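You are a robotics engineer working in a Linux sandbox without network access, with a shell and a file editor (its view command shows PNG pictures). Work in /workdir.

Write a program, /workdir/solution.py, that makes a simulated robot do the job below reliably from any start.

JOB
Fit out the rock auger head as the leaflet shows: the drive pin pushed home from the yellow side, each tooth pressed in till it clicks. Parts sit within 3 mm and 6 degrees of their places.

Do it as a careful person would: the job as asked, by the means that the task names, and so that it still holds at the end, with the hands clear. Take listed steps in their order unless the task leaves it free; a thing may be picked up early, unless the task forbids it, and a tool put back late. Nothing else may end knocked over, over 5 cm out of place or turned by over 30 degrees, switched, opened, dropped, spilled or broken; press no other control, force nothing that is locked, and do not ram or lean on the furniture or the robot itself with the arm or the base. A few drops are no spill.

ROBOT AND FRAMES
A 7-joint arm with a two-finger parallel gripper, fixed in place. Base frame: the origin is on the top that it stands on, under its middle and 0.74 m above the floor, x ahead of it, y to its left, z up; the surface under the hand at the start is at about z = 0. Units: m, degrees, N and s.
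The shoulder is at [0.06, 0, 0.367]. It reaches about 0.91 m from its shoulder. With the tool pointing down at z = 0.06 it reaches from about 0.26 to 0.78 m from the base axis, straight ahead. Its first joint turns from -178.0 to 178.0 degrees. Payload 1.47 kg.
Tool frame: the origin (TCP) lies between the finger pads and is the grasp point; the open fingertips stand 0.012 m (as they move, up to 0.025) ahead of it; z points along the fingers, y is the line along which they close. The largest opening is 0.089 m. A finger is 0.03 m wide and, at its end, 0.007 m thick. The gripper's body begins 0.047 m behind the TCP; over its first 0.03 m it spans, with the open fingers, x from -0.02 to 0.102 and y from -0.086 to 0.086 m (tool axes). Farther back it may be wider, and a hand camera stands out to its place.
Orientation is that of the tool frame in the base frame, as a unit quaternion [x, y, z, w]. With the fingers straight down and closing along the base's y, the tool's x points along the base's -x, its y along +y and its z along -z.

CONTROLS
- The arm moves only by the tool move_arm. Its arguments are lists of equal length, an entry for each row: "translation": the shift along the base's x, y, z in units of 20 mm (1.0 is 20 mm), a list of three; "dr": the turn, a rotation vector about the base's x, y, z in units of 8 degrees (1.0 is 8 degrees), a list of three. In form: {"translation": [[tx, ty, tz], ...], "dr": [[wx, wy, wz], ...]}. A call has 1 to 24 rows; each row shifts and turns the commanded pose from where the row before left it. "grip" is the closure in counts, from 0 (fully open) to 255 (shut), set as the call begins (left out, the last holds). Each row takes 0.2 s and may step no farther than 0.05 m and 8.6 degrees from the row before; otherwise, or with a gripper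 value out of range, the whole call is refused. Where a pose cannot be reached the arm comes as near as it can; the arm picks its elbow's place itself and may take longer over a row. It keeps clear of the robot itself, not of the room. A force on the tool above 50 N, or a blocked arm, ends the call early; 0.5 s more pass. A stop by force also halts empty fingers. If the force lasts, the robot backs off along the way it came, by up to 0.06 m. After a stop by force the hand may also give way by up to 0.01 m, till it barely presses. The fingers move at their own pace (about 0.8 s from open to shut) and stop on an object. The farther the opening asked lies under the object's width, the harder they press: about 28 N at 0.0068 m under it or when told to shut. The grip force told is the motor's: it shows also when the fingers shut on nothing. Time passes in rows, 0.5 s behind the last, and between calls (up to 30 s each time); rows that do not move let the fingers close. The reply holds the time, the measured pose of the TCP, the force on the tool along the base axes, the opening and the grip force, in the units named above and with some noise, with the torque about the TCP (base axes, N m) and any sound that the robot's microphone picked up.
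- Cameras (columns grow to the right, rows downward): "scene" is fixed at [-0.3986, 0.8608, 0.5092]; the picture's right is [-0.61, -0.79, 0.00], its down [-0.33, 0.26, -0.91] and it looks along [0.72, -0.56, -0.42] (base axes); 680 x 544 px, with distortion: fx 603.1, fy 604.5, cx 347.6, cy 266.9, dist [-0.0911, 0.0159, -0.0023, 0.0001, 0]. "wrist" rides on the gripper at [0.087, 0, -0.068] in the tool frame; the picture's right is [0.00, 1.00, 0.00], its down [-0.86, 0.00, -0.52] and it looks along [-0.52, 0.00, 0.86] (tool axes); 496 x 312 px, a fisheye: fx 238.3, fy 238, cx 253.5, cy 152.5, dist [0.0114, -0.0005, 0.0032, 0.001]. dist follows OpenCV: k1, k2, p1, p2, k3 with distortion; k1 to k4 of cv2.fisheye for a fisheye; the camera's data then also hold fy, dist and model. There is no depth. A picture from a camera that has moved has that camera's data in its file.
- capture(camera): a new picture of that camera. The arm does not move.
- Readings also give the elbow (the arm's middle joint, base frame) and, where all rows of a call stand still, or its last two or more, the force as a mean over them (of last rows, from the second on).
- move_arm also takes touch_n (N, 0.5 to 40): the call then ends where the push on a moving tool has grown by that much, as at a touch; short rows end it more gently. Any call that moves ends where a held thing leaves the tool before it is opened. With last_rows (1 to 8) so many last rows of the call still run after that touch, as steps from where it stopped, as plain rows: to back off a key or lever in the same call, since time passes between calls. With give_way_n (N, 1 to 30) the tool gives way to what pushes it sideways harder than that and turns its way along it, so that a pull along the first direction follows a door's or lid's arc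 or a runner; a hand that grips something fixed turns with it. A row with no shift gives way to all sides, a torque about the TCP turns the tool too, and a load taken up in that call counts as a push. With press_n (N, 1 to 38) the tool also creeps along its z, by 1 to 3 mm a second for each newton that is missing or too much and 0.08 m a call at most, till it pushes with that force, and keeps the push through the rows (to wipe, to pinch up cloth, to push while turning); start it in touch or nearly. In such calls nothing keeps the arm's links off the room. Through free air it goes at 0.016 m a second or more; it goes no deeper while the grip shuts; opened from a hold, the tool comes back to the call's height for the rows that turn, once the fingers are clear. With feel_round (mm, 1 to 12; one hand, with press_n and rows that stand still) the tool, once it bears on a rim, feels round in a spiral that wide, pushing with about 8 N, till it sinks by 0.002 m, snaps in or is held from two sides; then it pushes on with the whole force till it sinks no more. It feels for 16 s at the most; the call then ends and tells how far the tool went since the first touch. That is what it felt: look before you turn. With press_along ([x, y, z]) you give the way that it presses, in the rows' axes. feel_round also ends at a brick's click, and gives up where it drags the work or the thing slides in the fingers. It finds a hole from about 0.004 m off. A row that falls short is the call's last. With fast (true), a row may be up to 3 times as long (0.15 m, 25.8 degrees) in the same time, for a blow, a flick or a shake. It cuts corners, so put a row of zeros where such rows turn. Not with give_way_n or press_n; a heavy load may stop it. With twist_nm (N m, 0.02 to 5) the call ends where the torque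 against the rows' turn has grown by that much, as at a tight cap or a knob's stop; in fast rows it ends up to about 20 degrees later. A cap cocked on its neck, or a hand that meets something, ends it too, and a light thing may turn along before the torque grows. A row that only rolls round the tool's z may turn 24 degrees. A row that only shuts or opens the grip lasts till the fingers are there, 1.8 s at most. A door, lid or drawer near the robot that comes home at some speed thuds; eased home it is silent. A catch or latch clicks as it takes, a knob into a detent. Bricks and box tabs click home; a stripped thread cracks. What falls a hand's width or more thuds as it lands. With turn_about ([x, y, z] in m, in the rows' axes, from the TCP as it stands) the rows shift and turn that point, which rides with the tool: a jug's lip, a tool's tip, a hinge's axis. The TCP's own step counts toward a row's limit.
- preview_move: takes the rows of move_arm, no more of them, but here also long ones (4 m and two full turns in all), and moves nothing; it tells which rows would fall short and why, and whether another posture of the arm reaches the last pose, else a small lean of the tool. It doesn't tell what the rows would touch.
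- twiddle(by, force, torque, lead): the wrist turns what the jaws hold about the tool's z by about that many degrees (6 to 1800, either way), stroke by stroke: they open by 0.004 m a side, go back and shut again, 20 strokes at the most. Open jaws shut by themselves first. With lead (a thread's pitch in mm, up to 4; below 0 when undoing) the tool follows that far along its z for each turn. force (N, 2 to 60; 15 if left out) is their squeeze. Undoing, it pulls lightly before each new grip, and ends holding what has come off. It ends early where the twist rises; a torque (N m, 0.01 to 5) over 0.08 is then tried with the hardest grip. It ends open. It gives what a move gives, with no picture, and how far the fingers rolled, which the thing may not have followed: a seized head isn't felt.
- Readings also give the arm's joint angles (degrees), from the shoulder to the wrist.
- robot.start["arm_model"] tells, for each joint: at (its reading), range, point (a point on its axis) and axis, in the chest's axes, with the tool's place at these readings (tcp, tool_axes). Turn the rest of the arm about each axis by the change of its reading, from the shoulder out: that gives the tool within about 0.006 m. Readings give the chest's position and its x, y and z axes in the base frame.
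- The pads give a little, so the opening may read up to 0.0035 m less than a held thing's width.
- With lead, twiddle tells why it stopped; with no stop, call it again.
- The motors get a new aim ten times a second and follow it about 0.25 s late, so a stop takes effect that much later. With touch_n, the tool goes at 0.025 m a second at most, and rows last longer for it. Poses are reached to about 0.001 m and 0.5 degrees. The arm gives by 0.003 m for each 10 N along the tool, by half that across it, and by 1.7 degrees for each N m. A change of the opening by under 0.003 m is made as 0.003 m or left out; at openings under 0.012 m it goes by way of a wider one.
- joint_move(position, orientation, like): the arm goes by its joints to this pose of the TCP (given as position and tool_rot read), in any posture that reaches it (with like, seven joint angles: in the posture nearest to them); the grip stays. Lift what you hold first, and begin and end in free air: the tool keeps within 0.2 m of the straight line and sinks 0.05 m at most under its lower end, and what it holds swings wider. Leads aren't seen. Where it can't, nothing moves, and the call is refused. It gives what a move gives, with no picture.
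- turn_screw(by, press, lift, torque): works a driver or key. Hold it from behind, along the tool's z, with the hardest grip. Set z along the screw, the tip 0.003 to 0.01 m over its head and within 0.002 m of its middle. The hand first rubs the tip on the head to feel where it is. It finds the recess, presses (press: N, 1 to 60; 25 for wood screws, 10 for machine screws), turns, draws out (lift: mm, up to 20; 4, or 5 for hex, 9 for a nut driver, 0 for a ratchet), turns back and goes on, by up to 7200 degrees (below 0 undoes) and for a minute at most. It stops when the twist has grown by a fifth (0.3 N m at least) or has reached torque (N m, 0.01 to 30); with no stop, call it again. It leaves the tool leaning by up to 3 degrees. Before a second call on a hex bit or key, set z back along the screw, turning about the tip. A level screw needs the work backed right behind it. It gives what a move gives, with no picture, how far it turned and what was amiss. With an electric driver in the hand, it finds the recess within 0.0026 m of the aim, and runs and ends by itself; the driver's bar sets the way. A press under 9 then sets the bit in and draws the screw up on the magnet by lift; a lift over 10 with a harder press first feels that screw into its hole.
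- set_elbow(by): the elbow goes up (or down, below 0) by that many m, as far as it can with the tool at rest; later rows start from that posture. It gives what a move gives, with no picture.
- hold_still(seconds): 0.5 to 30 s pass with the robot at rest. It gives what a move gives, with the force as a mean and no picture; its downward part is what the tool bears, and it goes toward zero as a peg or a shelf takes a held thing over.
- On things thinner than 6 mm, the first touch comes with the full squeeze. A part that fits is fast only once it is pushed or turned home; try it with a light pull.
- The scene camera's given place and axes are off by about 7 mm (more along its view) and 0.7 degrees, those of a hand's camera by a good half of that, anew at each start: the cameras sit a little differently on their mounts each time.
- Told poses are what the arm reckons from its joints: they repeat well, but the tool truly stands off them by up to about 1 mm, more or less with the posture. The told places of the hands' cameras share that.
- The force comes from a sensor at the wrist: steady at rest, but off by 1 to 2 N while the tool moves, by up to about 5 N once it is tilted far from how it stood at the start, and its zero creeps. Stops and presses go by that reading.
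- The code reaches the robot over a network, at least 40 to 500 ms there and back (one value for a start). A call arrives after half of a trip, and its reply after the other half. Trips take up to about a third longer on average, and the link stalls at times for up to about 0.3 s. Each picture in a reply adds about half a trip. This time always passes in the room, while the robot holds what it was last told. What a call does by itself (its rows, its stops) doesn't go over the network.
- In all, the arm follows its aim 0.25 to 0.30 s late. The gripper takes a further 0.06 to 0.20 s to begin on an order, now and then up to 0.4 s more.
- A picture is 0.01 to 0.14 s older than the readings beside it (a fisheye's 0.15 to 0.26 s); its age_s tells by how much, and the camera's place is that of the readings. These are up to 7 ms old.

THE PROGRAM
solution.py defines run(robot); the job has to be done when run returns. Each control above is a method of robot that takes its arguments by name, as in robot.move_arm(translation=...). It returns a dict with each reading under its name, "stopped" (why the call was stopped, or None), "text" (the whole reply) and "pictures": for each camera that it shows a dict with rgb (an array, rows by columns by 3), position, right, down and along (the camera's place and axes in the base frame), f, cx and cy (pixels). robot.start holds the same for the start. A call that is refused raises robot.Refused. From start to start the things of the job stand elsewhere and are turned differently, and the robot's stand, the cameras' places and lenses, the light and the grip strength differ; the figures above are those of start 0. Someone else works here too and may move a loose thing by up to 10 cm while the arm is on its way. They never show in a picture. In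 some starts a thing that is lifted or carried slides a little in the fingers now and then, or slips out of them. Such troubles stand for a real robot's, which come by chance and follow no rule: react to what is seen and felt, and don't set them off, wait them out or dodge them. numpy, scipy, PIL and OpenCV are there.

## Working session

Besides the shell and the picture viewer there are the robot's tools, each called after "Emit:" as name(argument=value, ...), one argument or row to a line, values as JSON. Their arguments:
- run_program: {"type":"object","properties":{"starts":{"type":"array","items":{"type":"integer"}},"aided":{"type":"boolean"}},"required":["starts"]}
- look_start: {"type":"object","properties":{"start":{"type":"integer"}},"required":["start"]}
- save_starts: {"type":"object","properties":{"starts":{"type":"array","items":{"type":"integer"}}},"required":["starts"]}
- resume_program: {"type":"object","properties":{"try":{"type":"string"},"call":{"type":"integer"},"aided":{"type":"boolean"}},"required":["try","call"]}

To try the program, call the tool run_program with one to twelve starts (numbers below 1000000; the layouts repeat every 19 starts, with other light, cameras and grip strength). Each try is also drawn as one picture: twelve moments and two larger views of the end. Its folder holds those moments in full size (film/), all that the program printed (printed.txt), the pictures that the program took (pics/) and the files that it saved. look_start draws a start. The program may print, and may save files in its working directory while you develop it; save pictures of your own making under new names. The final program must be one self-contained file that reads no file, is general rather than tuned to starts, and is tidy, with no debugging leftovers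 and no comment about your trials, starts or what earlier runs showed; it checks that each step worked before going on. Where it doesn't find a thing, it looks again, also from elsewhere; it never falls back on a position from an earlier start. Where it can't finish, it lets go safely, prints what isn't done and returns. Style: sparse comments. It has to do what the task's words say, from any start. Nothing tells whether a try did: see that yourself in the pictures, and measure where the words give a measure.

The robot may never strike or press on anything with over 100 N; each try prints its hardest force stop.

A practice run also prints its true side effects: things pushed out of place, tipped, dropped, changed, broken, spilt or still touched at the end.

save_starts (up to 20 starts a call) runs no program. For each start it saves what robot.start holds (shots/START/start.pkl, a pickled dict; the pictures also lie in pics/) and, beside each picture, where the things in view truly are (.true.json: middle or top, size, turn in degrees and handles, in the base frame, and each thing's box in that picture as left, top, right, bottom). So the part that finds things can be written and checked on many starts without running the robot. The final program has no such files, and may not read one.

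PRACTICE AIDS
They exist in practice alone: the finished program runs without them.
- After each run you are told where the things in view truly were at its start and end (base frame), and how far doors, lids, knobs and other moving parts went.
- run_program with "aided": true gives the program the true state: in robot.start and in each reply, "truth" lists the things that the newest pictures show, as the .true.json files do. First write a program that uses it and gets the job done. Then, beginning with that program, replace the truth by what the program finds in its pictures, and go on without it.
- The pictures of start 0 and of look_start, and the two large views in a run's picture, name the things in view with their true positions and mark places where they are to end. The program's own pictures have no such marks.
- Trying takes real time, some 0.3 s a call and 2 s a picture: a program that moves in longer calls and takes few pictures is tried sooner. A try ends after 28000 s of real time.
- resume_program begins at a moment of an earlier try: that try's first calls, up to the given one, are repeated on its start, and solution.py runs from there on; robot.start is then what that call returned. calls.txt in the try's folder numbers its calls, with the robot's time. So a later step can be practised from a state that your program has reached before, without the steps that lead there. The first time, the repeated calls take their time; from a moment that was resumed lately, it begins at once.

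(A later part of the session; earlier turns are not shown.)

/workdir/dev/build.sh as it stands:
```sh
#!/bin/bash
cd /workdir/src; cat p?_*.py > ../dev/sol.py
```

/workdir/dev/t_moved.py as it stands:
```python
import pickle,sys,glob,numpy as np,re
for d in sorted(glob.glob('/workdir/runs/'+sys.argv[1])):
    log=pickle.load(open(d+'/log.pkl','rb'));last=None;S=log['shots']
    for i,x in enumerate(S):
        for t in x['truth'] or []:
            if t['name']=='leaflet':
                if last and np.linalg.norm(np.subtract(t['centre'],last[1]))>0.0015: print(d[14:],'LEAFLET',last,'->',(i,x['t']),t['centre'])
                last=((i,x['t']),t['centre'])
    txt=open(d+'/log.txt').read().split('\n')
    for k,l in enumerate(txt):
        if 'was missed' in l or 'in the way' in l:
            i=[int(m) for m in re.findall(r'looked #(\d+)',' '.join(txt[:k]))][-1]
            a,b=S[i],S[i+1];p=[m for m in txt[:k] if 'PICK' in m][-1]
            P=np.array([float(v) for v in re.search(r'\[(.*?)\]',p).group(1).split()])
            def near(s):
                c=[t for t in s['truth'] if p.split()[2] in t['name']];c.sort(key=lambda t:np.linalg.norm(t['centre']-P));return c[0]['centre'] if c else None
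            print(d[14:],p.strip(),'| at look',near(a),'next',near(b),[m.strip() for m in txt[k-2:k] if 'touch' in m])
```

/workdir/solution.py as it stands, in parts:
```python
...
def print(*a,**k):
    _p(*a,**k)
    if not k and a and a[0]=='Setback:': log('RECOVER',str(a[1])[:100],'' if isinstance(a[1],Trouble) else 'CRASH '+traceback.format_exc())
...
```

```bash
cd /workdir/dev; grep -h -c "low way NONE" ../runs/022_*/log.txt | tr '\n' ' '; echo; grep -h "low way zmax" ../runs/022_*/log.txt | awk '{print $5}' | sort | uniq -c | tr '\n' ' '; echo; grep "LEAFLET" ../runs/022_*/log.txt | awk '$2>40' | cut -c9-; grep -h CRASH ../runs/022_*/log.txt; grep "STOPPED" ../runs/022_*/log.txt | grep -v "left the tool" | cut -c9-200; python3 t_slips.py | grep 022_; python3 t_moved.py '022_*'
```

```text
0 0 1 0 0 0 0 0 0 0 
      2 0.11       6 0.12       7 0.13       1 0.14      10 0.15       2 0.16       2 0.17       7 0.18      19 0.19      52 0.20      21 0.21       7 0.22      10 0.23       1 0.24 
022_start1020/log.txt: 294.8    LEAFLET 2.9mm 0.6deg
022_start2008/log.txt: 604.0    LEAFLET 2.7mm 0.7deg
022_start2008/log.txt: 644.1    LEAFLET 1.0mm 0.7deg
022_start2008/log.txt: 680.5    LEAFLET 1.4mm 0.6deg
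022_start2010/log.txt: 408.1    LEAFLET 0.7mm 0.0deg
022_start1/log.txt: 639.0    STOPPED stopped in row 5: it sank and bears again, or is held from two sides; the commanded pose is now the measured o [ 0.34 -0.4   0.17] 0.026
022_start1020/log.txt: 378.8    STOPPED stopped in row 12: the force on the tool passed its limit at 50 N (the readings are from after the stop); the  [0.31 0.59 0.15] 0.0335
022_start17/log.txt: 414.3    STOPPED stopped in row 5: it sank and bears again, or is held from two sides; the commanded pose is now the measured o [0.5  0.35 0.15] 0.034
022_start2/log.txt: 172.4    STOPPED stopped in row 5: it sank and bears again, or is held from two sides; the commanded pose is now the measured o [0.4  0.32 0.15] 0.0166
022_start2010/log.txt: 260.6    STOPPED stopped in row 5: it sank and bears again, or is held from two sides; the commanded pose is now the measured o [0.51 0.2  0.15] 0.0161
0.06 022_start1015 sleeve lift  head-frame [ 0.13 -0.24] went 0.01 z 0.10
0.06 022_start1015 sleeve lift  head-frame [ 0.13 -0.24] went 0.01 z 0.10
0.06 022_start2008 tooth lift  head-frame [0.27 0.15] went 0.03 z 0.01
0.08 022_start17 sleeve lift  head-frame [ 0.18 -0.26] went 0.01 z 0.10
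0.09 022_start2 sleeve lift  head-frame [ 0.02 -0.14] went 0.00 z 0.10
0.09 022_start2008 tooth INSERT 2.6s head-frame [ 0.27 -0.02] went 0.01 z 0.01
0.11 022_start1015 sleeve SETDOWN 7.5s head-frame [ 0.14 -0.2 ] went 0.02 z 0.10
0.11 022_start2010 pin lift  head-frame [0.18 0.1 ] went 0.05 z 0.01
0.12 022_start16 tooth INSERT 4.1s head-frame [0.16 0.17] went 0.04 z 0.01
0.12 022_start2007 tooth SETDOWN 11.1s head-frame [0.21 0.08] went 0.04 z 0.01
0.13 022_start1015 sleeve lift  head-frame [ 0.15 -0.2 ] went 0.03 z 0.01
0.13 022_start1020 sleeve SETDOWN 4.3s head-frame [ 0.04 -0.2 ] went 0.07 z 0.02
0.14 022_start2010 sleeve INSERT 4.3s head-frame [ 0.02 -0.18] went 0.06 z 0.01
0.15 022_start16 collar INSERT 5.0s head-frame [ 0.13 -0.11] went 0.02 z 0.01
0.16 022_start2 tooth INSERT 3.0s head-frame [0.17 0.07] went 0.05 z 0.01
0.18 022_start1020 sleeve INSERT 9.2s head-frame [-0.01 -0.18] went 0.06 z 0.01
0.19 022_start2008 tooth INSERT 6.4s head-frame [ 0.15 -0.08] went 0.23 z 0.01
0.19 022_start2008 tooth INSERT 5.3s head-frame [ 0.13 -0.08] went 0.13 z 0.01
0.2 022_start2008 tooth INSERT 5.7s head-frame [ 0.08 -0.05] went 0.06 z 0.01
0.24 022_start16 pilot INSERT 28.0s head-frame [-0.  0.] None 
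022_start0 118.8 PICK pin [0.18 0.28 0.01] lean 90t w16 cost 1.5 | at look [0.182, 0.285, 0.007] next [0.126, 0.311, 0.007] []
022_start2007 303.7 PICK sleeve [ 0.78 -0.01  0.02] lean 15t w34 cost 0.4 | at look [0.778, -0.015, 0.019] next [0.844, 0.0, 0.019] []
022_start2008 127.0 PICK pin [0.45 0.5  0.01] lean 90t w9 cost 0.9 | at look [0.447, 0.498, 0.007] next [0.441, 0.553, 0.007] []
```

```bash
cd /workdir/dev; cat ctx.sh; for r in 022_start0 022_start2008 022_start2007; do echo == $r; grep -B4 -A8 "was missed" ../runs/$r/log.txt | cut -c1-150; done; echo; grep -B12 -A8 "STOPPED.*50" ../runs/022_start1020/log.txt | cut -c1-170 | tail -30
```

```text
#!/bin/bash
# usage: ctx.sh run before after [pattern]
grep -v "head shift\|press 1.5\|home True" /workdir/runs/$1/log.txt | sed 's/<run_path>.Trouble: //; s/; the commanded.*one//; s/; the commanded[^[]*//; s/array//g; s/stopped in //' | grep -B$2 -A$3 "${4:-RECOVER\|ABANDON\|CRASH\|examined}" | cut -c1-150
== 022_start0
 118.8    standing pilot #14 0.4
 118.8    home True
 118.8 PICK pin [0.18 0.28 0.01] lean 90t w16 cost 1.5
 127.2    looked #15 True 3.1mm 2.1deg  9
 136.8 RECOVER the drive pin was missed 
 147.8 SEARCHED ('pin', array([0.18, 0.28, 0.01])) True #16 [(array([0.13, 0.31, 0.01]), 86)]
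 147.8 PICK pin [0.13 0.31 0.01] lean 78t w16 cost 0.3
 153.9    looked #17 True 0.5mm 0.7deg  9
 165.5    in hand #18 [-0.3 -0.2 -0.3] [-0.   0.4  0. ] 0.87 39 w15.9
 165.5 INSERT pin 2 cost 0.0 short 0
 165.5    low way zmax 0.15 n 23
 172.9    POSTURE load [ 31.  -2. -30.   1.  12.  -4.  -9.] left 3 3.2s one-step swerve [-2. -2. -5.] room 14->13
 172.9    in hand #19 [-0.5 -0.3 -0.5] [0.  0.2 0. ] 0.47 21 w15.9
== 022_start2008
 127.0    standing pilot #14 2.3
 127.0    home True
 127.0 PICK pin [0.45 0.5  0.01] lean 90t w9 cost 0.9
 134.6    looked #15 True 1.3mm 0.0deg  9
 145.0 RECOVER the drive pin was missed 
 154.6 SEARCHED ('pin', array([0.45, 0.5 , 0.01])) True #16 [(array([0.44, 0.55, 0.01]), 86)]
 154.6 PICK pin [0.44 0.55 0.01] lean 78t w16 cost 0.0
 160.1    looked #17 True 1.9mm 0.4deg  9
 171.6    in hand #18 [-0.4 -0.1 -0.4] [ 0.  -0.3  0. ] 0.68 32 w16.0
 171.6 INSERT pin 2 cost 0.0 short 0
 171.6    low way zmax 0.15 n 26
 176.2    in hand #19 [-0.8  0.1 -1. ] [0.  0.2 0. ] 0.52 24 w16.0
 176.2    head shift [0.48 0.42 0.3 ]
== 022_start2007
 303.7    standing sleeve #27 -0.7
 303.7    home True
 303.7 PICK sleeve [ 0.78 -0.01  0.02] lean 15t w34 cost 0.4
 312.5    looked #28 True 0.8mm 0.0deg  6
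 325.1 RECOVER the wear sleeve was missed 
 336.9 SEARCHED ('sleeve', array([ 0.78, -0.01,  0.02])) True #29 [(array([ 0.51, -0.24,  0.02]), 0), (array([ 0.84, -0.  ,  0.02]), 0)]
 336.9 PICK sleeve [ 0.51 -0.24  0.02] lean 15s w34 cost 0.4
 347.3    looked #30 True 1.9mm 0.0deg  6
 361.0    in hand #31 [-1.   0.  -0.6] [-0. -1.  0.] 0.74 57 w34.0
 361.0 INSERT sleeve 5 cost 0.0 short 0
 361.0    low way zmax 0.19 n 27
 368.6    in hand #32 [0.6 0.2 0.6] [ 0.  -0.1 -0. ] 0.75 59 w34.0
 368.6    head shift [ 0.05  0.2  -0.15]

 333.4    touch True p[0.4 0.1 1.2] r[-0.3 -0.1  0. ] F[ 2. -0. -1.] w33.5
 338.1    standing sleeve #33 -0.6
 338.1    home True
 338.1 PICK sleeve [0.04 0.33 0.02] lean 15s w34 cost 0.4
 351.5    POSTURE  [ 31.  -1. -30.  -0.   5.   1.  -4.] left 7 2.3s one-step swerve [ 0. -1. -1.] room 35->35
 351.5    looked #34 True 0.7mm 0.0deg  7
 363.1    in hand #35 [0.3 0.  0.2] [ 0.   0.5 -0. ] 0.75 58 w33.8
 363.1 INSERT sleeve 6 cost 0.0 short 0
 363.1    low way zmax 0.22 n 50
 373.2    in hand #36 [-0.2  0.1 -0.1] [ 0.  -0.5 -0. ] 0.78 60 w33.8
 373.2    head shift [0.08 0.05 0.2 ]
 375.8    touch True p[-0.3  0.3 25.9] r[ 0.  -0.1  0. ] F[-1.  1. -1.] w33.8
 378.8    STOPPED stopped in row 12: the force on the tool passed its limit at 50 N (the readings are from after the stop); the  [0.31 0.59 0.15] 0.0335
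 378.8    press 10  p[-0.9  0.9 -0.2] r[-0.1 -0.4 -0.1] F[ 1. -1. -1.] w33.5
 380.8    press 1.5  p[-0.7  0.8 -0.4] r[ 0.2 -0.3  0. ] F[ 0. -1.  1.] w33.5
 385.5    standing sleeve #37 0.3
 385.5    home True
 385.5 PICK sleeve [0.21 0.42 0.02] lean 30t w34 cost 1.3
 398.0    looked #38 True 0.1mm 0.0deg  6
 409.5    in hand #39 [-0.1  0.   0.1] [0.  0.1 0. ] 0.63 40 w33.5
 409.5 INSERT sleeve 3 cost 0.0 short 0
```

```bash
cd /workdir/dev; ./build.sh; cp sol.py ../solution.py; cd ..; python3 -m py_compile solution.py; awk 'length>125' solution.py; grep -n "truth\|open(\|pickle\|log(" solution.py; grep -n "#" solution.py | cut -c1-140; wc solution.py; python3 - <<'E'
import ast,re
s=open('/workdir/solution.py').read();t=ast.parse(s)
names=[n.name for n in ast.walk(t) if isinstance(n,(ast.FunctionDef,ast.ClassDef))]+[x.id for n in t.body if isinstance(n,ast.Assign) for x in ast.walk(n.targets[0]) if isinstance(x,ast.Name)]
print([n for n in names if len(re.findall(r'\b'+n+r'\b',s))<2])
print([(n,n%19) for n in range(3002,3026)])
E
cp -r src tmp/src_v6
```

```text
30:# ---------------------------------------------------------------- geometry
191:# ---------------------------------------------------------------- the things (mm; a part's z points out of its seat)
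205:# The head's x points to its yellow side.
236:# ---------------------------------------------------------------- the arm
612:# ---------------------------------------------------------------- pictures
615:# For each colour, the mix of red, green and blue that falls at its edge and is blind to shade on wood.
934:# ---------------------------------------------------------------- finding the things
936:# For each part: its main colour, that colour's height when at rest, and the radii of its patch as seen from above.
939:# How a part can rest on a level top (tilt and roll), the usual way first.
1124:# ---------------------------------------------------------------- knowing the table
1345:# ---------------------------------------------------------------- choosing grips
1350:# Where a part can be pinched: height on its axis and width (mm). The first is the one for fitting it.
1353:# For fitting: the hand's lean from the part's axis, the fingertips' leading corner (across and along, mm), and a cost.
1360:# The same for pushing on a part's end with the fingertips.
1364:# For setting down: tilt and roll at rest, a further tilt from which the part falls to that, and a cost.
1640:# ---------------------------------------------------------------- the job
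1740:    # -- taking up
1851:    # -- putting in
  1982  12711 100200 solution.py
[]
[(3002, 0), (3003, 1), (3004, 2), (3005, 3), (3006, 4), (3007, 5), (3008, 6), (3009, 7), (3010, 8), (3011, 9), (3012, 10), (3013, 11), (3014, 12), (3015, 13), (3016, 14), (3017, 15), (3018, 16), (3019, 17), (3020, 18), (3021, 0), (3022, 1), (3023, 2), (3024, 3), (3025, 4)]
```

Emit:
run_program(
  starts=[3002,3003,3004,3005,3006,3007,3008,3009,3010,3011],
)

```text
start 3002: the program ran to its end; ended at 1004 s after 445 calls; force stops 0; side effects: none; picture: runs/023_start3002/film.png
truly, at the start (base frame, m): wear sleeve middle [0.159, 0.555, 0.019], turned 27.0 degrees; wear sleeve middle [0.233, 0.683, 0.019], turned 161.0 degrees; wear sleeve middle [0.427, 0.619, 0.019], turned -117.0 degrees; wear sleeve middle [0.345, 0.678, 0.019], turned -144.0 degrees; wear collar middle [0.156, 0.406, 0.005], turned -79.0 degrees; pilot point middle [0.239, 0.458, 0.043], turned -66.0 degrees; drive pin middle [0.182, 0.285, 0.007], turned -84.0 degrees; bullet tooth middle [0.341, 0.073, 0.013], turned 46.0 degrees; bullet tooth middle [0.449, 0.267, 0.014], turned -167.0 degrees; bullet tooth middle [0.381, 0.243, 0.013], turned 63.0 degrees; bullet tooth middle [0.202, 0.193, 0.014], turned -67.0 degrees; leaflet middle [0.63, 0.363, 0.133], turned -83.0 degrees
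truly, at the end (base frame, m): wear sleeve middle [0.337, 0.316, 0.111], turned 25.0 degrees; wear sleeve middle [0.383, 0.484, 0.111], turned -68.0 degrees; wear sleeve middle [0.332, 0.454, 0.111], turned 39.0 degrees; wear sleeve middle [0.388, 0.346, 0.111], turned -169.0 degrees; wear collar middle [0.36, 0.399, 0.097], turned -119.0 degrees; pilot point middle [0.36, 0.4, 0.145], turned -90.0 degrees; drive pin middle [0.352, 0.4, 0.122], turned -90.0 degrees; bullet tooth middle [0.347, 0.313, 0.138], turned 152.0 degrees; bullet tooth middle [0.373, 0.487, 0.138], turned 12.0 degrees; bullet tooth middle [0.398, 0.349, 0.138], turned 105.0 degrees; bullet tooth middle [0.322, 0.451, 0.138], turned 3.0 degrees; leaflet middle [0.63, 0.363, 0.133], turned -83.0 degrees
Setback: a move was cut short: stopped in row 14: the held thing left the tool; the commanded pose is now the measured one
The auger head is fitted out.

start 3003: the program ran to its end; ended at 878 s after 459 calls; force stops 0; side effects: none; picture: runs/023_start3003/film.png
truly, at the start (base frame, m): wear sleeve middle [0.446, -0.239, 0.019], turned -95.0 degrees; wear sleeve middle [0.31, -0.135, 0.019], turned -126.0 degrees; wear sleeve middle [0.76, -0.302, 0.019], turned -31.0 degrees; wear sleeve middle [0.6, -0.37, 0.019], turned 175.0 degrees; wear collar middle [0.635, -0.275, 0.005], turned 104.0 degrees; pilot point middle [0.459, -0.171, 0.043], turned 123.0 degrees; drive pin middle [0.228, -0.243, 0.007], turned 142.0 degrees; bullet tooth middle [0.085, -0.19, 0.014], turned -4.0 degrees; bullet tooth middle [0.205, -0.125, 0.014], turned -121.0 degrees; bullet tooth middle [0.546, -0.366, 0.014], turned -12.0 degrees; bullet tooth middle [0.349, -0.22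, 0.014], turned 93.0 degrees; leaflet middle [0.353, -0.649, 0.133], turned 176.0 degrees
truly, at the end (base frame, m): wear sleeve middle [0.317, -0.337, 0.112], turned 62.0 degrees; wear sleeve middle [0.454, -0.332, 0.111], turned -147.0 degrees; wear sleeve middle [0.346, -0.388, 0.111], turned -115.0 degrees; wear sleeve middle [0.484, -0.383, 0.111], turned -138.0 degrees; wear collar middle [0.401, -0.36, 0.097], turned 23.0 degrees; pilot point middle [0.399, -0.361, 0.145], turned 0.0 degrees; drive pin middle [0.399, -0.352, 0.122], turned 180.0 degrees; bullet tooth middle [0.312, -0.347, 0.138], turned 52.0 degrees; bullet tooth middle [0.451, -0.322, 0.138], turned -109.0 degrees; bullet tooth middle [0.349, -0.398, 0.138], turned 138.0 degrees; bullet tooth middle [0.487, -0.373, 0.138], turned -104.0 degrees; leaflet middle [0.353, -0.649, 0.133], turned 176.0 degrees
Setback: the wear collar was missed
Setback: the wear sleeve did not go in
Setback: the wear sleeve did not go in
Setback: a move was cut short: stopped in row 22: the held thing left the tool; the commanded pose is now the measured one
Setback: a move was cut short: stopped in row 6: the held thing left the tool; the commanded pose is now the measured one
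The auger head is fitted out.

start 3004: the program ran to its end; ended at 723 s after 393 calls; force stops 0; side effects: none; picture: runs/023_start3004/film.png
truly, at the start (base frame, m): wear sleeve middle [0.274, 0.344, 0.019], turned 158.0 degrees; wear sleeve middle [0.298, 0.189, 0.019], turned -157.0 degrees; wear sleeve middle [0.235, 0.154, 0.019], turned -108.0 degrees; wear sleeve middle [0.167, 0.445, 0.019], turned 39.0 degrees; wear collar middle [0.434, 0.184, 0.005], turned 76.0 degrees; pilot point middle [0.504, 0.459, 0.043], turned 154.0 degrees; drive pin middle [0.544, 0.286, 0.007], turned -38.0 degrees; bullet tooth middle [0.621, 0.197, 0.014], turned -49.0 degrees; bullet tooth middle [0.58, 0.468, 0.014], turned 12.0 degrees; bullet tooth middle [0.636, 0.419, 0.014], turned -132.0 degrees; bullet tooth middle [0.803, 0.219, 0.014], turned -60.0 degrees
truly, at the end (base frame, m): wear sleeve middle [0.454, 0.388, 0.111], turned -44.0 degrees; wear sleeve middle [0.346, 0.332, 0.111], turned -100.0 degrees; wear sleeve middle [0.316, 0.383, 0.111], turned -97.0 degrees; wear sleeve middle [0.483, 0.337, 0.111], turned 74.0 degrees; wear collar middle [0.4, 0.36, 0.097], turned -174.0 degrees; pilot point middle [0.4, 0.361, 0.145], turned 0.0 degrees; drive pin middle [0.399, 0.352, 0.122], turned 0.0 degrees; bullet tooth middle [0.487, 0.347, 0.138], turned -44.0 degrees; bullet tooth middle [0.349, 0.322, 0.138], turned 121.0 degrees; bullet tooth middle [0.451, 0.398, 0.138], turned -105.0 degrees; bullet tooth middle [0.312, 0.373, 0.138], turned 10.0 degrees; leaflet middle [0.412, 0.644, 0.133], turned 4.0 degrees
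Setback: a move was cut short: stopped in row 7: the held thing left the tool; the commanded pose is now the measured one
The auger head is fitted out.

start 3005: the program ran to its end; ended at 690 s after 341 calls; force stops 0; side effects: none; picture: runs/023_start3005/film.png
truly, at the start (base frame, m): wear sleeve middle [0.48, 0.164, 0.019], turned 149.0 degrees; wear sleeve middle [0.818, 0.257, 0.019], turned 57.0 degrees; wear sleeve middle [0.569, 0.274, 0.019], turned -127.0 degrees; wear sleeve middle [0.573, 0.412, 0.019], turned -36.0 degrees; wear collar middle [0.711, 0.229, 0.005], turned -155.0 degrees; pilot point middle [0.44, 0.218, 0.043], turned 153.0 degrees; drive pin middle [0.37, 0.033, 0.007], turned -132.0 degrees; bullet tooth middle [0.413, 0.135, 0.014], turned -138.0 degrees; bullet tooth middle [0.308, 0.051, 0.014], turned -54.0 degrees; bullet tooth middle [0.271, -0.044, 0.014], turned -105.0 degrees; bullet tooth middle [0.51, -0.173, 0.014], turned -55.0 degrees
truly, at the end (base frame, m): wear sleeve middle [0.555, 0.006, 0.111], turned -54.0 degrees; wear sleeve middle [0.591, 0.122, 0.111], turned 165.0 degrees; wear sleeve middle [0.648, 0.107, 0.111], turned -34.0 degrees; wear sleeve middle [0.498, 0.021, 0.111], turned -116.0 degrees; wear collar middle [0.573, 0.064, 0.097], turned 80.0 degrees; pilot point middle [0.573, 0.064, 0.145], turned -135.0 degrees; drive pin middle [0.567, 0.069, 0.122], turned -135.0 degrees; bullet tooth middle [0.644, 0.117, 0.138], turned -114.0 degrees; bullet tooth middle [0.582, 0.127, 0.138], turned -44.0 degrees; bullet tooth middle [0.564, 0.001, 0.138], turned -102.0 degrees; bullet tooth middle [0.502, 0.011, 0.138], turned 138.0 degrees; leaflet middle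 [0.805, -0.098, 0.133], turned -128.0 degrees
Setback: a move was cut short: stopped in row 6: the held thing left the tool; the commanded pose is now the measured one
The auger head is fitted out.

start 3006: the program ran to its end; ended at 1100 s after 563 calls; force stops 0; side effects: none; picture: runs/023_start3006/film.png
truly, at the start (base frame, m): wear sleeve middle [0.45, 0.669, 0.019], turned -5.0 degrees; wear sleeve middle [0.392, 0.511, 0.019], turned -90.0 degrees; wear sleeve middle [0.322, 0.507, 0.019], turned 114.0 degrees; wear sleeve middle [0.114, 0.437, 0.019], turned 19.0 degrees; wear collar middle [0.205, 0.681, 0.005], turned 173.0 degrees; drive pin middle [0.139, 0.354, 0.007], turned -100.0 degrees; bullet tooth middle [0.454, 0.141, 0.014], turned -5.0 degrees; bullet tooth middle [0.296, 0.006, 0.013], turned -93.0 degrees; bullet tooth middle [0.247, -0.025, 0.013], turned -41.0 degrees; bullet tooth middle [0.223, 0.126, 0.013], turned 6.0 degrees
truly, at the end (base frame, m): wear sleeve middle [0.338, 0.296, 0.111], turned -157.0 degrees; wear sleeve middle [0.282, 0.404, 0.111], turned 5.0 degrees; wear sleeve middle [0.333, 0.434, 0.111], turned -8.0 degrees; wear sleeve middle [0.287, 0.266, 0.111], turned -156.0 degrees; wear collar middle [0.31, 0.35, 0.097], turned 96.0 degrees; pilot point middle [0.31, 0.35, 0.145], turned -90.0 degrees; drive pin middle [0.302, 0.35, 0.122], turned -90.0 degrees; bullet tooth middle [0.348, 0.299, 0.138], turned -42.0 degrees; bullet tooth middle [0.323, 0.437, 0.138], turned 94.0 degrees; bullet tooth middle [0.297, 0.263, 0.138], turned -103.0 degrees; bullet tooth middle [0.272, 0.401, 0.138], turned -19.0 degrees; leaflet middle [0.593, 0.403, 0.133], turned -94.0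 degrees
Setback: the wear collar sits askew in the fingers
Setback: a move was cut short: stopped in row 3: the held thing left the tool; the commanded pose is now the measured one
Setback: a move was cut short: stopped in row 9: the held thing left the tool; the commanded pose is now the measured one
Setback: a move was cut short: stopped in row 9: the held thing left the tool; the commanded pose is now the measured one
Setback: a move was cut short: stopped in row 8: the held thing left the tool; the commanded pose is now the measured one
The auger head is fitted out.

start 3007: the program ran to its end; ended at 903 s after 505 calls; force stops 0; side effects: none; picture: runs/023_start3007/film.png
truly, at the start (base frame, m): wear sleeve middle [0.778, 0.194, 0.019], turned -53.0 degrees; wear sleeve middle [0.533, 0.246, 0.019], turned -174.0 degrees; wear sleeve middle [0.602, 0.162, 0.019], turned 71.0 degrees; wear sleeve middle [0.703, 0.311, 0.019], turned -60.0 degrees; wear collar middle [0.425, 0.377, 0.005], turned -116.0 degrees; pilot point middle [0.277, 0.275, 0.043], turned 88.0 degrees; drive pin middle [0.24, 0.368, 0.007], turned 165.0 degrees; bullet tooth middle [0.39, 0.465, 0.014], turned 99.0 degrees; bullet tooth middle [0.094, 0.389, 0.014], turned 37.0 degrees; bullet tooth middle [0.563, 0.301, 0.014], turned 99.0 degrees; bullet tooth middle [0.297, 0.112, 0.014], turned -31.0 degrees
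truly, at the end (base frame, m): wear sleeve middle [0.346, 0.212, 0.111], turned -166.0 degrees; wear sleeve middle [0.316, 0.263, 0.111], turned -150.0 degrees; wear sleeve middle [0.484, 0.217, 0.111], turned 120.0 degrees; wear sleeve middle [0.454, 0.268, 0.111], turned 53.0 degrees; wear collar middle [0.4, 0.24, 0.097], turned -156.0 degrees; pilot point middle [0.4, 0.239, 0.145], turned 0.0 degrees; drive pin middle [0.4, 0.248, 0.122], turned -180.0 degrees; bullet tooth middle [0.313, 0.253, 0.138], turned 31.0 degrees; bullet tooth middle [0.451, 0.278, 0.138], turned -28.0 degrees; bullet tooth middle [0.488, 0.227, 0.138], turned -127.0 degrees; bullet tooth middle [0.349, 0.202, 0.138], turned 151.0 degrees; leaflet middle [0.456, -0.047, 0.133], turned -177.0 degrees
Setback: the drive pin sits askew in the fingers
Setback: a move was cut short: stopped in row 4: the held thing left the tool; the commanded pose is now the measured one
Setback: the drive pin was missed
Setback: a move was cut short: stopped in row 8: the held thing left the tool; the commanded pose is now the measured one
Setback: a move was cut short: stopped in row 7: the held thing left the tool; the commanded pose is now the measured one
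Setback: a move was cut short: stopped in row 6: the held thing left the tool; the commanded pose is now the measured one
The auger head is fitted out.

start 3008: the program ran to its end; ended at 898 s after 458 calls; force stops 0; side effects: none; picture: runs/023_start3008/film.png
truly, at the start (base frame, m): wear sleeve middle [0.708, 0.327, 0.019], turned 141.0 degrees; wear sleeve middle [0.375, 0.211, 0.019], turned 62.0 degrees; wear sleeve middle [0.427, 0.336, 0.019], turned 37.0 degrees; wear sleeve middle [0.465, 0.242, 0.019], turned 34.0 degrees; wear collar middle [0.333, 0.31, 0.005], turned 124.0 degrees; pilot point middle [0.285, 0.16, 0.043], turned 5.0 degrees; drive pin middle [0.247, 0.044, 0.007], turned -157.0 degrees; bullet tooth middle [0.372, -0.077, 0.014], turned -91.0 degrees; bullet tooth middle [0.341, 0.108, 0.014], turned 69.0 degrees; bullet tooth middle [0.633, 0.125, 0.014], turned 2.0 degrees; bullet tooth middle [0.228, -0.266, 0.014], turned 44.0 degrees
truly, at the end (base frame, m): wear sleeve middle [0.449, -0.03, 0.111], turned 71.0 degrees; wear sleeve middle [0.485, 0.087, 0.111], turned 37.0 degrees; wear sleeve middle [0.542, 0.072, 0.111], turned -159.0 degrees; wear sleeve middle [0.392, -0.015, 0.111], turned 23.0 degrees; wear collar middle [0.466, 0.028, 0.097], turned -145.0 degrees; pilot point middle [0.467, 0.028, 0.145], turned 45.0 degrees; drive pin middle [0.461, 0.034, 0.122], turned -134.0 degrees; bullet tooth middle [0.458, -0.034, 0.138], turned -167.0 degrees; bullet tooth middle [0.538, 0.081, 0.138], turned 24.0 degrees; bullet tooth middle [0.396, -0.024, 0.138], turned -109.0 degrees; bullet tooth middle [0.475, 0.091, 0.138], turned 9.0 degrees; leaflet middle [0.606, -0.219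, 0.133], turned -140.0 degrees
Setback: a move was cut short: stopped in row 4: the held thing left the tool; the commanded pose is now the measured one
Setback: a move was cut short: stopped in row 11: the held thing left the tool; the commanded pose is now the measured one
The auger head is fitted out.

start 3009: the program ran to its end; ended at 809 s after 403 calls; force stops 0; side effects: none; picture: runs/023_start3009/film.png
truly, at the start (base frame, m): wear sleeve middle [0.574, -0.261, 0.019], turned -6.0 degrees; wear sleeve middle [0.502, -0.191, 0.019], turned -29.0 degrees; wear sleeve middle [0.537, -0.401, 0.019], turned -30.0 degrees; wear sleeve middle [0.583, -0.204, 0.019], turned 77.0 degrees; wear collar middle [0.69, -0.093, 0.005], turned -31.0 degrees; pilot point middle [0.223, -0.442, 0.043], turned 146.0 degrees; drive pin middle [0.314, -0.098, 0.007], turned -170.0 degrees; bullet tooth middle [0.431, -0.078, 0.014], turned -111.0 degrees; bullet tooth middle [0.12, -0.194, 0.014], turned 100.0 degrees; bullet tooth middle [0.258, -0.346, 0.014], turned -177.0 degrees; bullet tooth middle [0.031, -0.32, 0.014], turned -174.0 degrees
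truly, at the end (base frame, m): wear sleeve middle [0.316, -0.287, 0.111], turned -67.0 degrees; wear sleeve middle [0.454, -0.282, 0.111], turned 8.0 degrees; wear sleeve middle [0.484, -0.333, 0.111], turned 79.0 degrees; wear sleeve middle [0.346, -0.338, 0.111], turned 132.0 degrees; wear collar middle [0.399, -0.31, 0.097], turned -61.0 degrees; pilot point middle [0.4, -0.31, 0.145], turned 0.0 degrees; drive pin middle [0.4, -0.302, 0.122], turned -180.0 degrees; bullet tooth middle [0.313, -0.297, 0.138], turned 50.0 degrees; bullet tooth middle [0.349, -0.348, 0.138], turned -87.0 degrees; bullet tooth middle [0.451, -0.272, 0.138], turned -36.0 degrees; bullet tooth middle [0.487, -0.323, 0.138], turned -77.0 degrees; leaflet middle [0.53, -0.562, 0.133], turned 176.0 degrees
Setback: the wear collar was missed
Setback: the tooth did not go in
The auger head is fitted out.

start 3010: the program ran to its end; ended at 789 s after 403 calls; force stops 0; side effects: none; picture: runs/023_start3010/film.png
truly, at the start (base frame, m): wear sleeve middle [0.727, 0.328, 0.019], turned 71.0 degrees; wear sleeve middle [0.692, 0.256, 0.019], turned 4.0 degrees; wear sleeve middle [0.69, 0.171, 0.019], turned 39.0 degrees; wear sleeve middle [0.575, 0.349, 0.019], turned 143.0 degrees; wear collar middle [0.599, 0.268, 0.005], turned 56.0 degrees; pilot point middle [0.461, 0.265, 0.043], turned -136.0 degrees; drive pin middle [0.335, 0.187, 0.007], turned -129.0 degrees; bullet tooth middle [0.363, 0.047, 0.013], turned 58.0 degrees; bullet tooth middle [0.398, 0.015, 0.013], turned 88.0 degrees; bullet tooth middle [0.385, 0.201, 0.014], turned -122.0 degrees; bullet tooth middle [0.292, 0.084, 0.014], turned -97.0 degrees
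truly, at the end (base frame, m): wear sleeve middle [0.555, 0.157, 0.111], turned -176.0 degrees; wear sleeve middle [0.519, 0.041, 0.111], turned -77.0 degrees; wear sleeve middle [0.462, 0.056, 0.111], turned 91.0 degrees; wear sleeve middle [0.613, 0.142, 0.111], turned -128.0 degrees; wear collar middle [0.538, 0.1, 0.097], turned -1.0 degrees; pilot point middle [0.538, 0.099, 0.145], turned -135.0 degrees; drive pin middle [0.532, 0.105, 0.122], turned -135.0 degrees; bullet tooth middle [0.546, 0.162, 0.138], turned -15.0 degrees; bullet tooth middle [0.529, 0.036, 0.138], turned -165.0 degrees; bullet tooth middle [0.608, 0.152, 0.138], turned -101.0 degrees; bullet tooth middle [0.466, 0.047, 0.138], turned 100.0 degrees; leaflet middle [0.805, -0.021, 0.133], turned -135.0 degrees
Setback: the wear collar was missed
The auger head is fitted out.

start 3011: the program ran to its end; ended at 800 s after 400 calls; force stops 0; side effects: none; picture: runs/023_start3011/film.png
truly, at the start (base frame, m): wear sleeve middle [0.382, 0.602, 0.019], turned -146.0 degrees; wear sleeve middle [0.324, 0.498, 0.019], turned -158.0 degrees; wear sleeve middle [0.244, 0.675, 0.019], turned -31.0 degrees; wear sleeve middle [0.451, 0.483, 0.019], turned 158.0 degrees; wear collar middle [0.21, 0.455, 0.005], turned 164.0 degrees; pilot point middle [0.159, 0.542, 0.043], turned -94.0 degrees; drive pin middle [0.23, 0.263, 0.007], turned -121.0 degrees; bullet tooth middle [0.218, 0.02, 0.014], turned -124.0 degrees; bullet tooth middle [0.218, 0.359, 0.014], turned 55.0 degrees; bullet tooth middle [0.473, 0.124, 0.014], turned 170.0 degrees; bullet tooth middle [0.397, 0.214, 0.014], turned 29.0 degrees; leaflet middle [0.65, 0.346, 0.133], turned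 -94.0 degrees
truly, at the end (base frame, m): wear sleeve middle [0.337, 0.266, 0.111], turned 13.0 degrees; wear sleeve middle [0.388, 0.296, 0.111], turned 90.0 degrees; wear sleeve middle [0.332, 0.404, 0.111], turned 74.0 degrees; wear sleeve middle [0.383, 0.434, 0.111], turned -78.0 degrees; wear collar middle [0.36, 0.35, 0.097], turned 174.0 degrees; pilot point middle [0.36, 0.35, 0.145], turned -90.0 degrees; drive pin middle [0.352, 0.35, 0.122], turned -90.0 degrees; bullet tooth middle [0.322, 0.401, 0.138], turned 7.0 degrees; bullet tooth middle [0.347, 0.263, 0.138], turned 162.0 degrees; bullet tooth middle [0.373, 0.437, 0.138], turned -7.0 degrees; bullet tooth middle [0.398, 0.299, 0.138], turned -168.0 degrees; leaflet middle [0.65, 0.346, 0.133], turned -94.0 degrees
Setback: the wear sleeve was missed
The auger head is fitted out.
```

```bash
cd /workdir; cmp solution.py dev/sol.py && echo "solution = clean build"; ls runs | tail -12; ls runs/023_start3003 runs/023_start3003/film; for r in runs/023_*; do echo "$r clicks: $(grep -ci 'click\|snap' $r/calls.txt) ; $(grep -c 'left the tool' $r/printed.txt) slips; $(grep -c 'was missed' $r/printed.txt) missed; $(grep -c 'did not go in' $r/printed.txt) not in; $(grep -c 'askew' $r/printed.txt) askew"; done; head -5 runs/023_start3003/calls.txt | cut -c1-200
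```

```text
solution = clean build
022_start2008
022_start2010
023_start3002
023_start3003
023_start3004
023_start3005
023_start3006
023_start3007
023_start3008
023_start3009
023_start3010
023_start3011
runs/023_start3003:
calls.txt
film
film.png
pics
printed.txt
solution.py

runs/023_start3003/film:
00_0s.png
01_55s.png
02_78s.png
03_115s.png
04_146s.png
05_212s.png
06_272s.png
07_388s.png
08_481s.png
09_663s.png
10_776s.png
11_878s.png
runs/023_start3002 clicks: 0 ; 1 slips; 0 missed; 0 not in; 0 askew
runs/023_start3003 clicks: 0 ; 2 slips; 1 missed; 2 not in; 0 askew
runs/023_start3004 clicks: 0 ; 1 slips; 0 missed; 0 not in; 0 askew
runs/023_start3005 clicks: 0 ; 1 slips; 0 missed; 0 not in; 0 askew
runs/023_start3006 clicks: 0 ; 4 slips; 0 missed; 0 not in; 1 askew
runs/023_start3007 clicks: 0 ; 4 slips; 1 missed; 0 not in; 1 askew
runs/023_start3008 clicks: 0 ; 2 slips; 0 missed; 0 not in; 0 askew
runs/023_start3009 clicks: 0 ; 0 slips; 1 missed; 1 not in; 0 askew
runs/023_start3010 clicks: 0 ; 0 slips; 1 missed; 0 not in; 0 askew
runs/023_start3011 clicks: 0 ; 0 slips; 1 missed; 0 not in; 0 askew
1 0.7 s preview_move
2 3.3 s move_arm
3 3.4 s capture
4 4.0 s preview_move
5 7.1 s move_arm
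```

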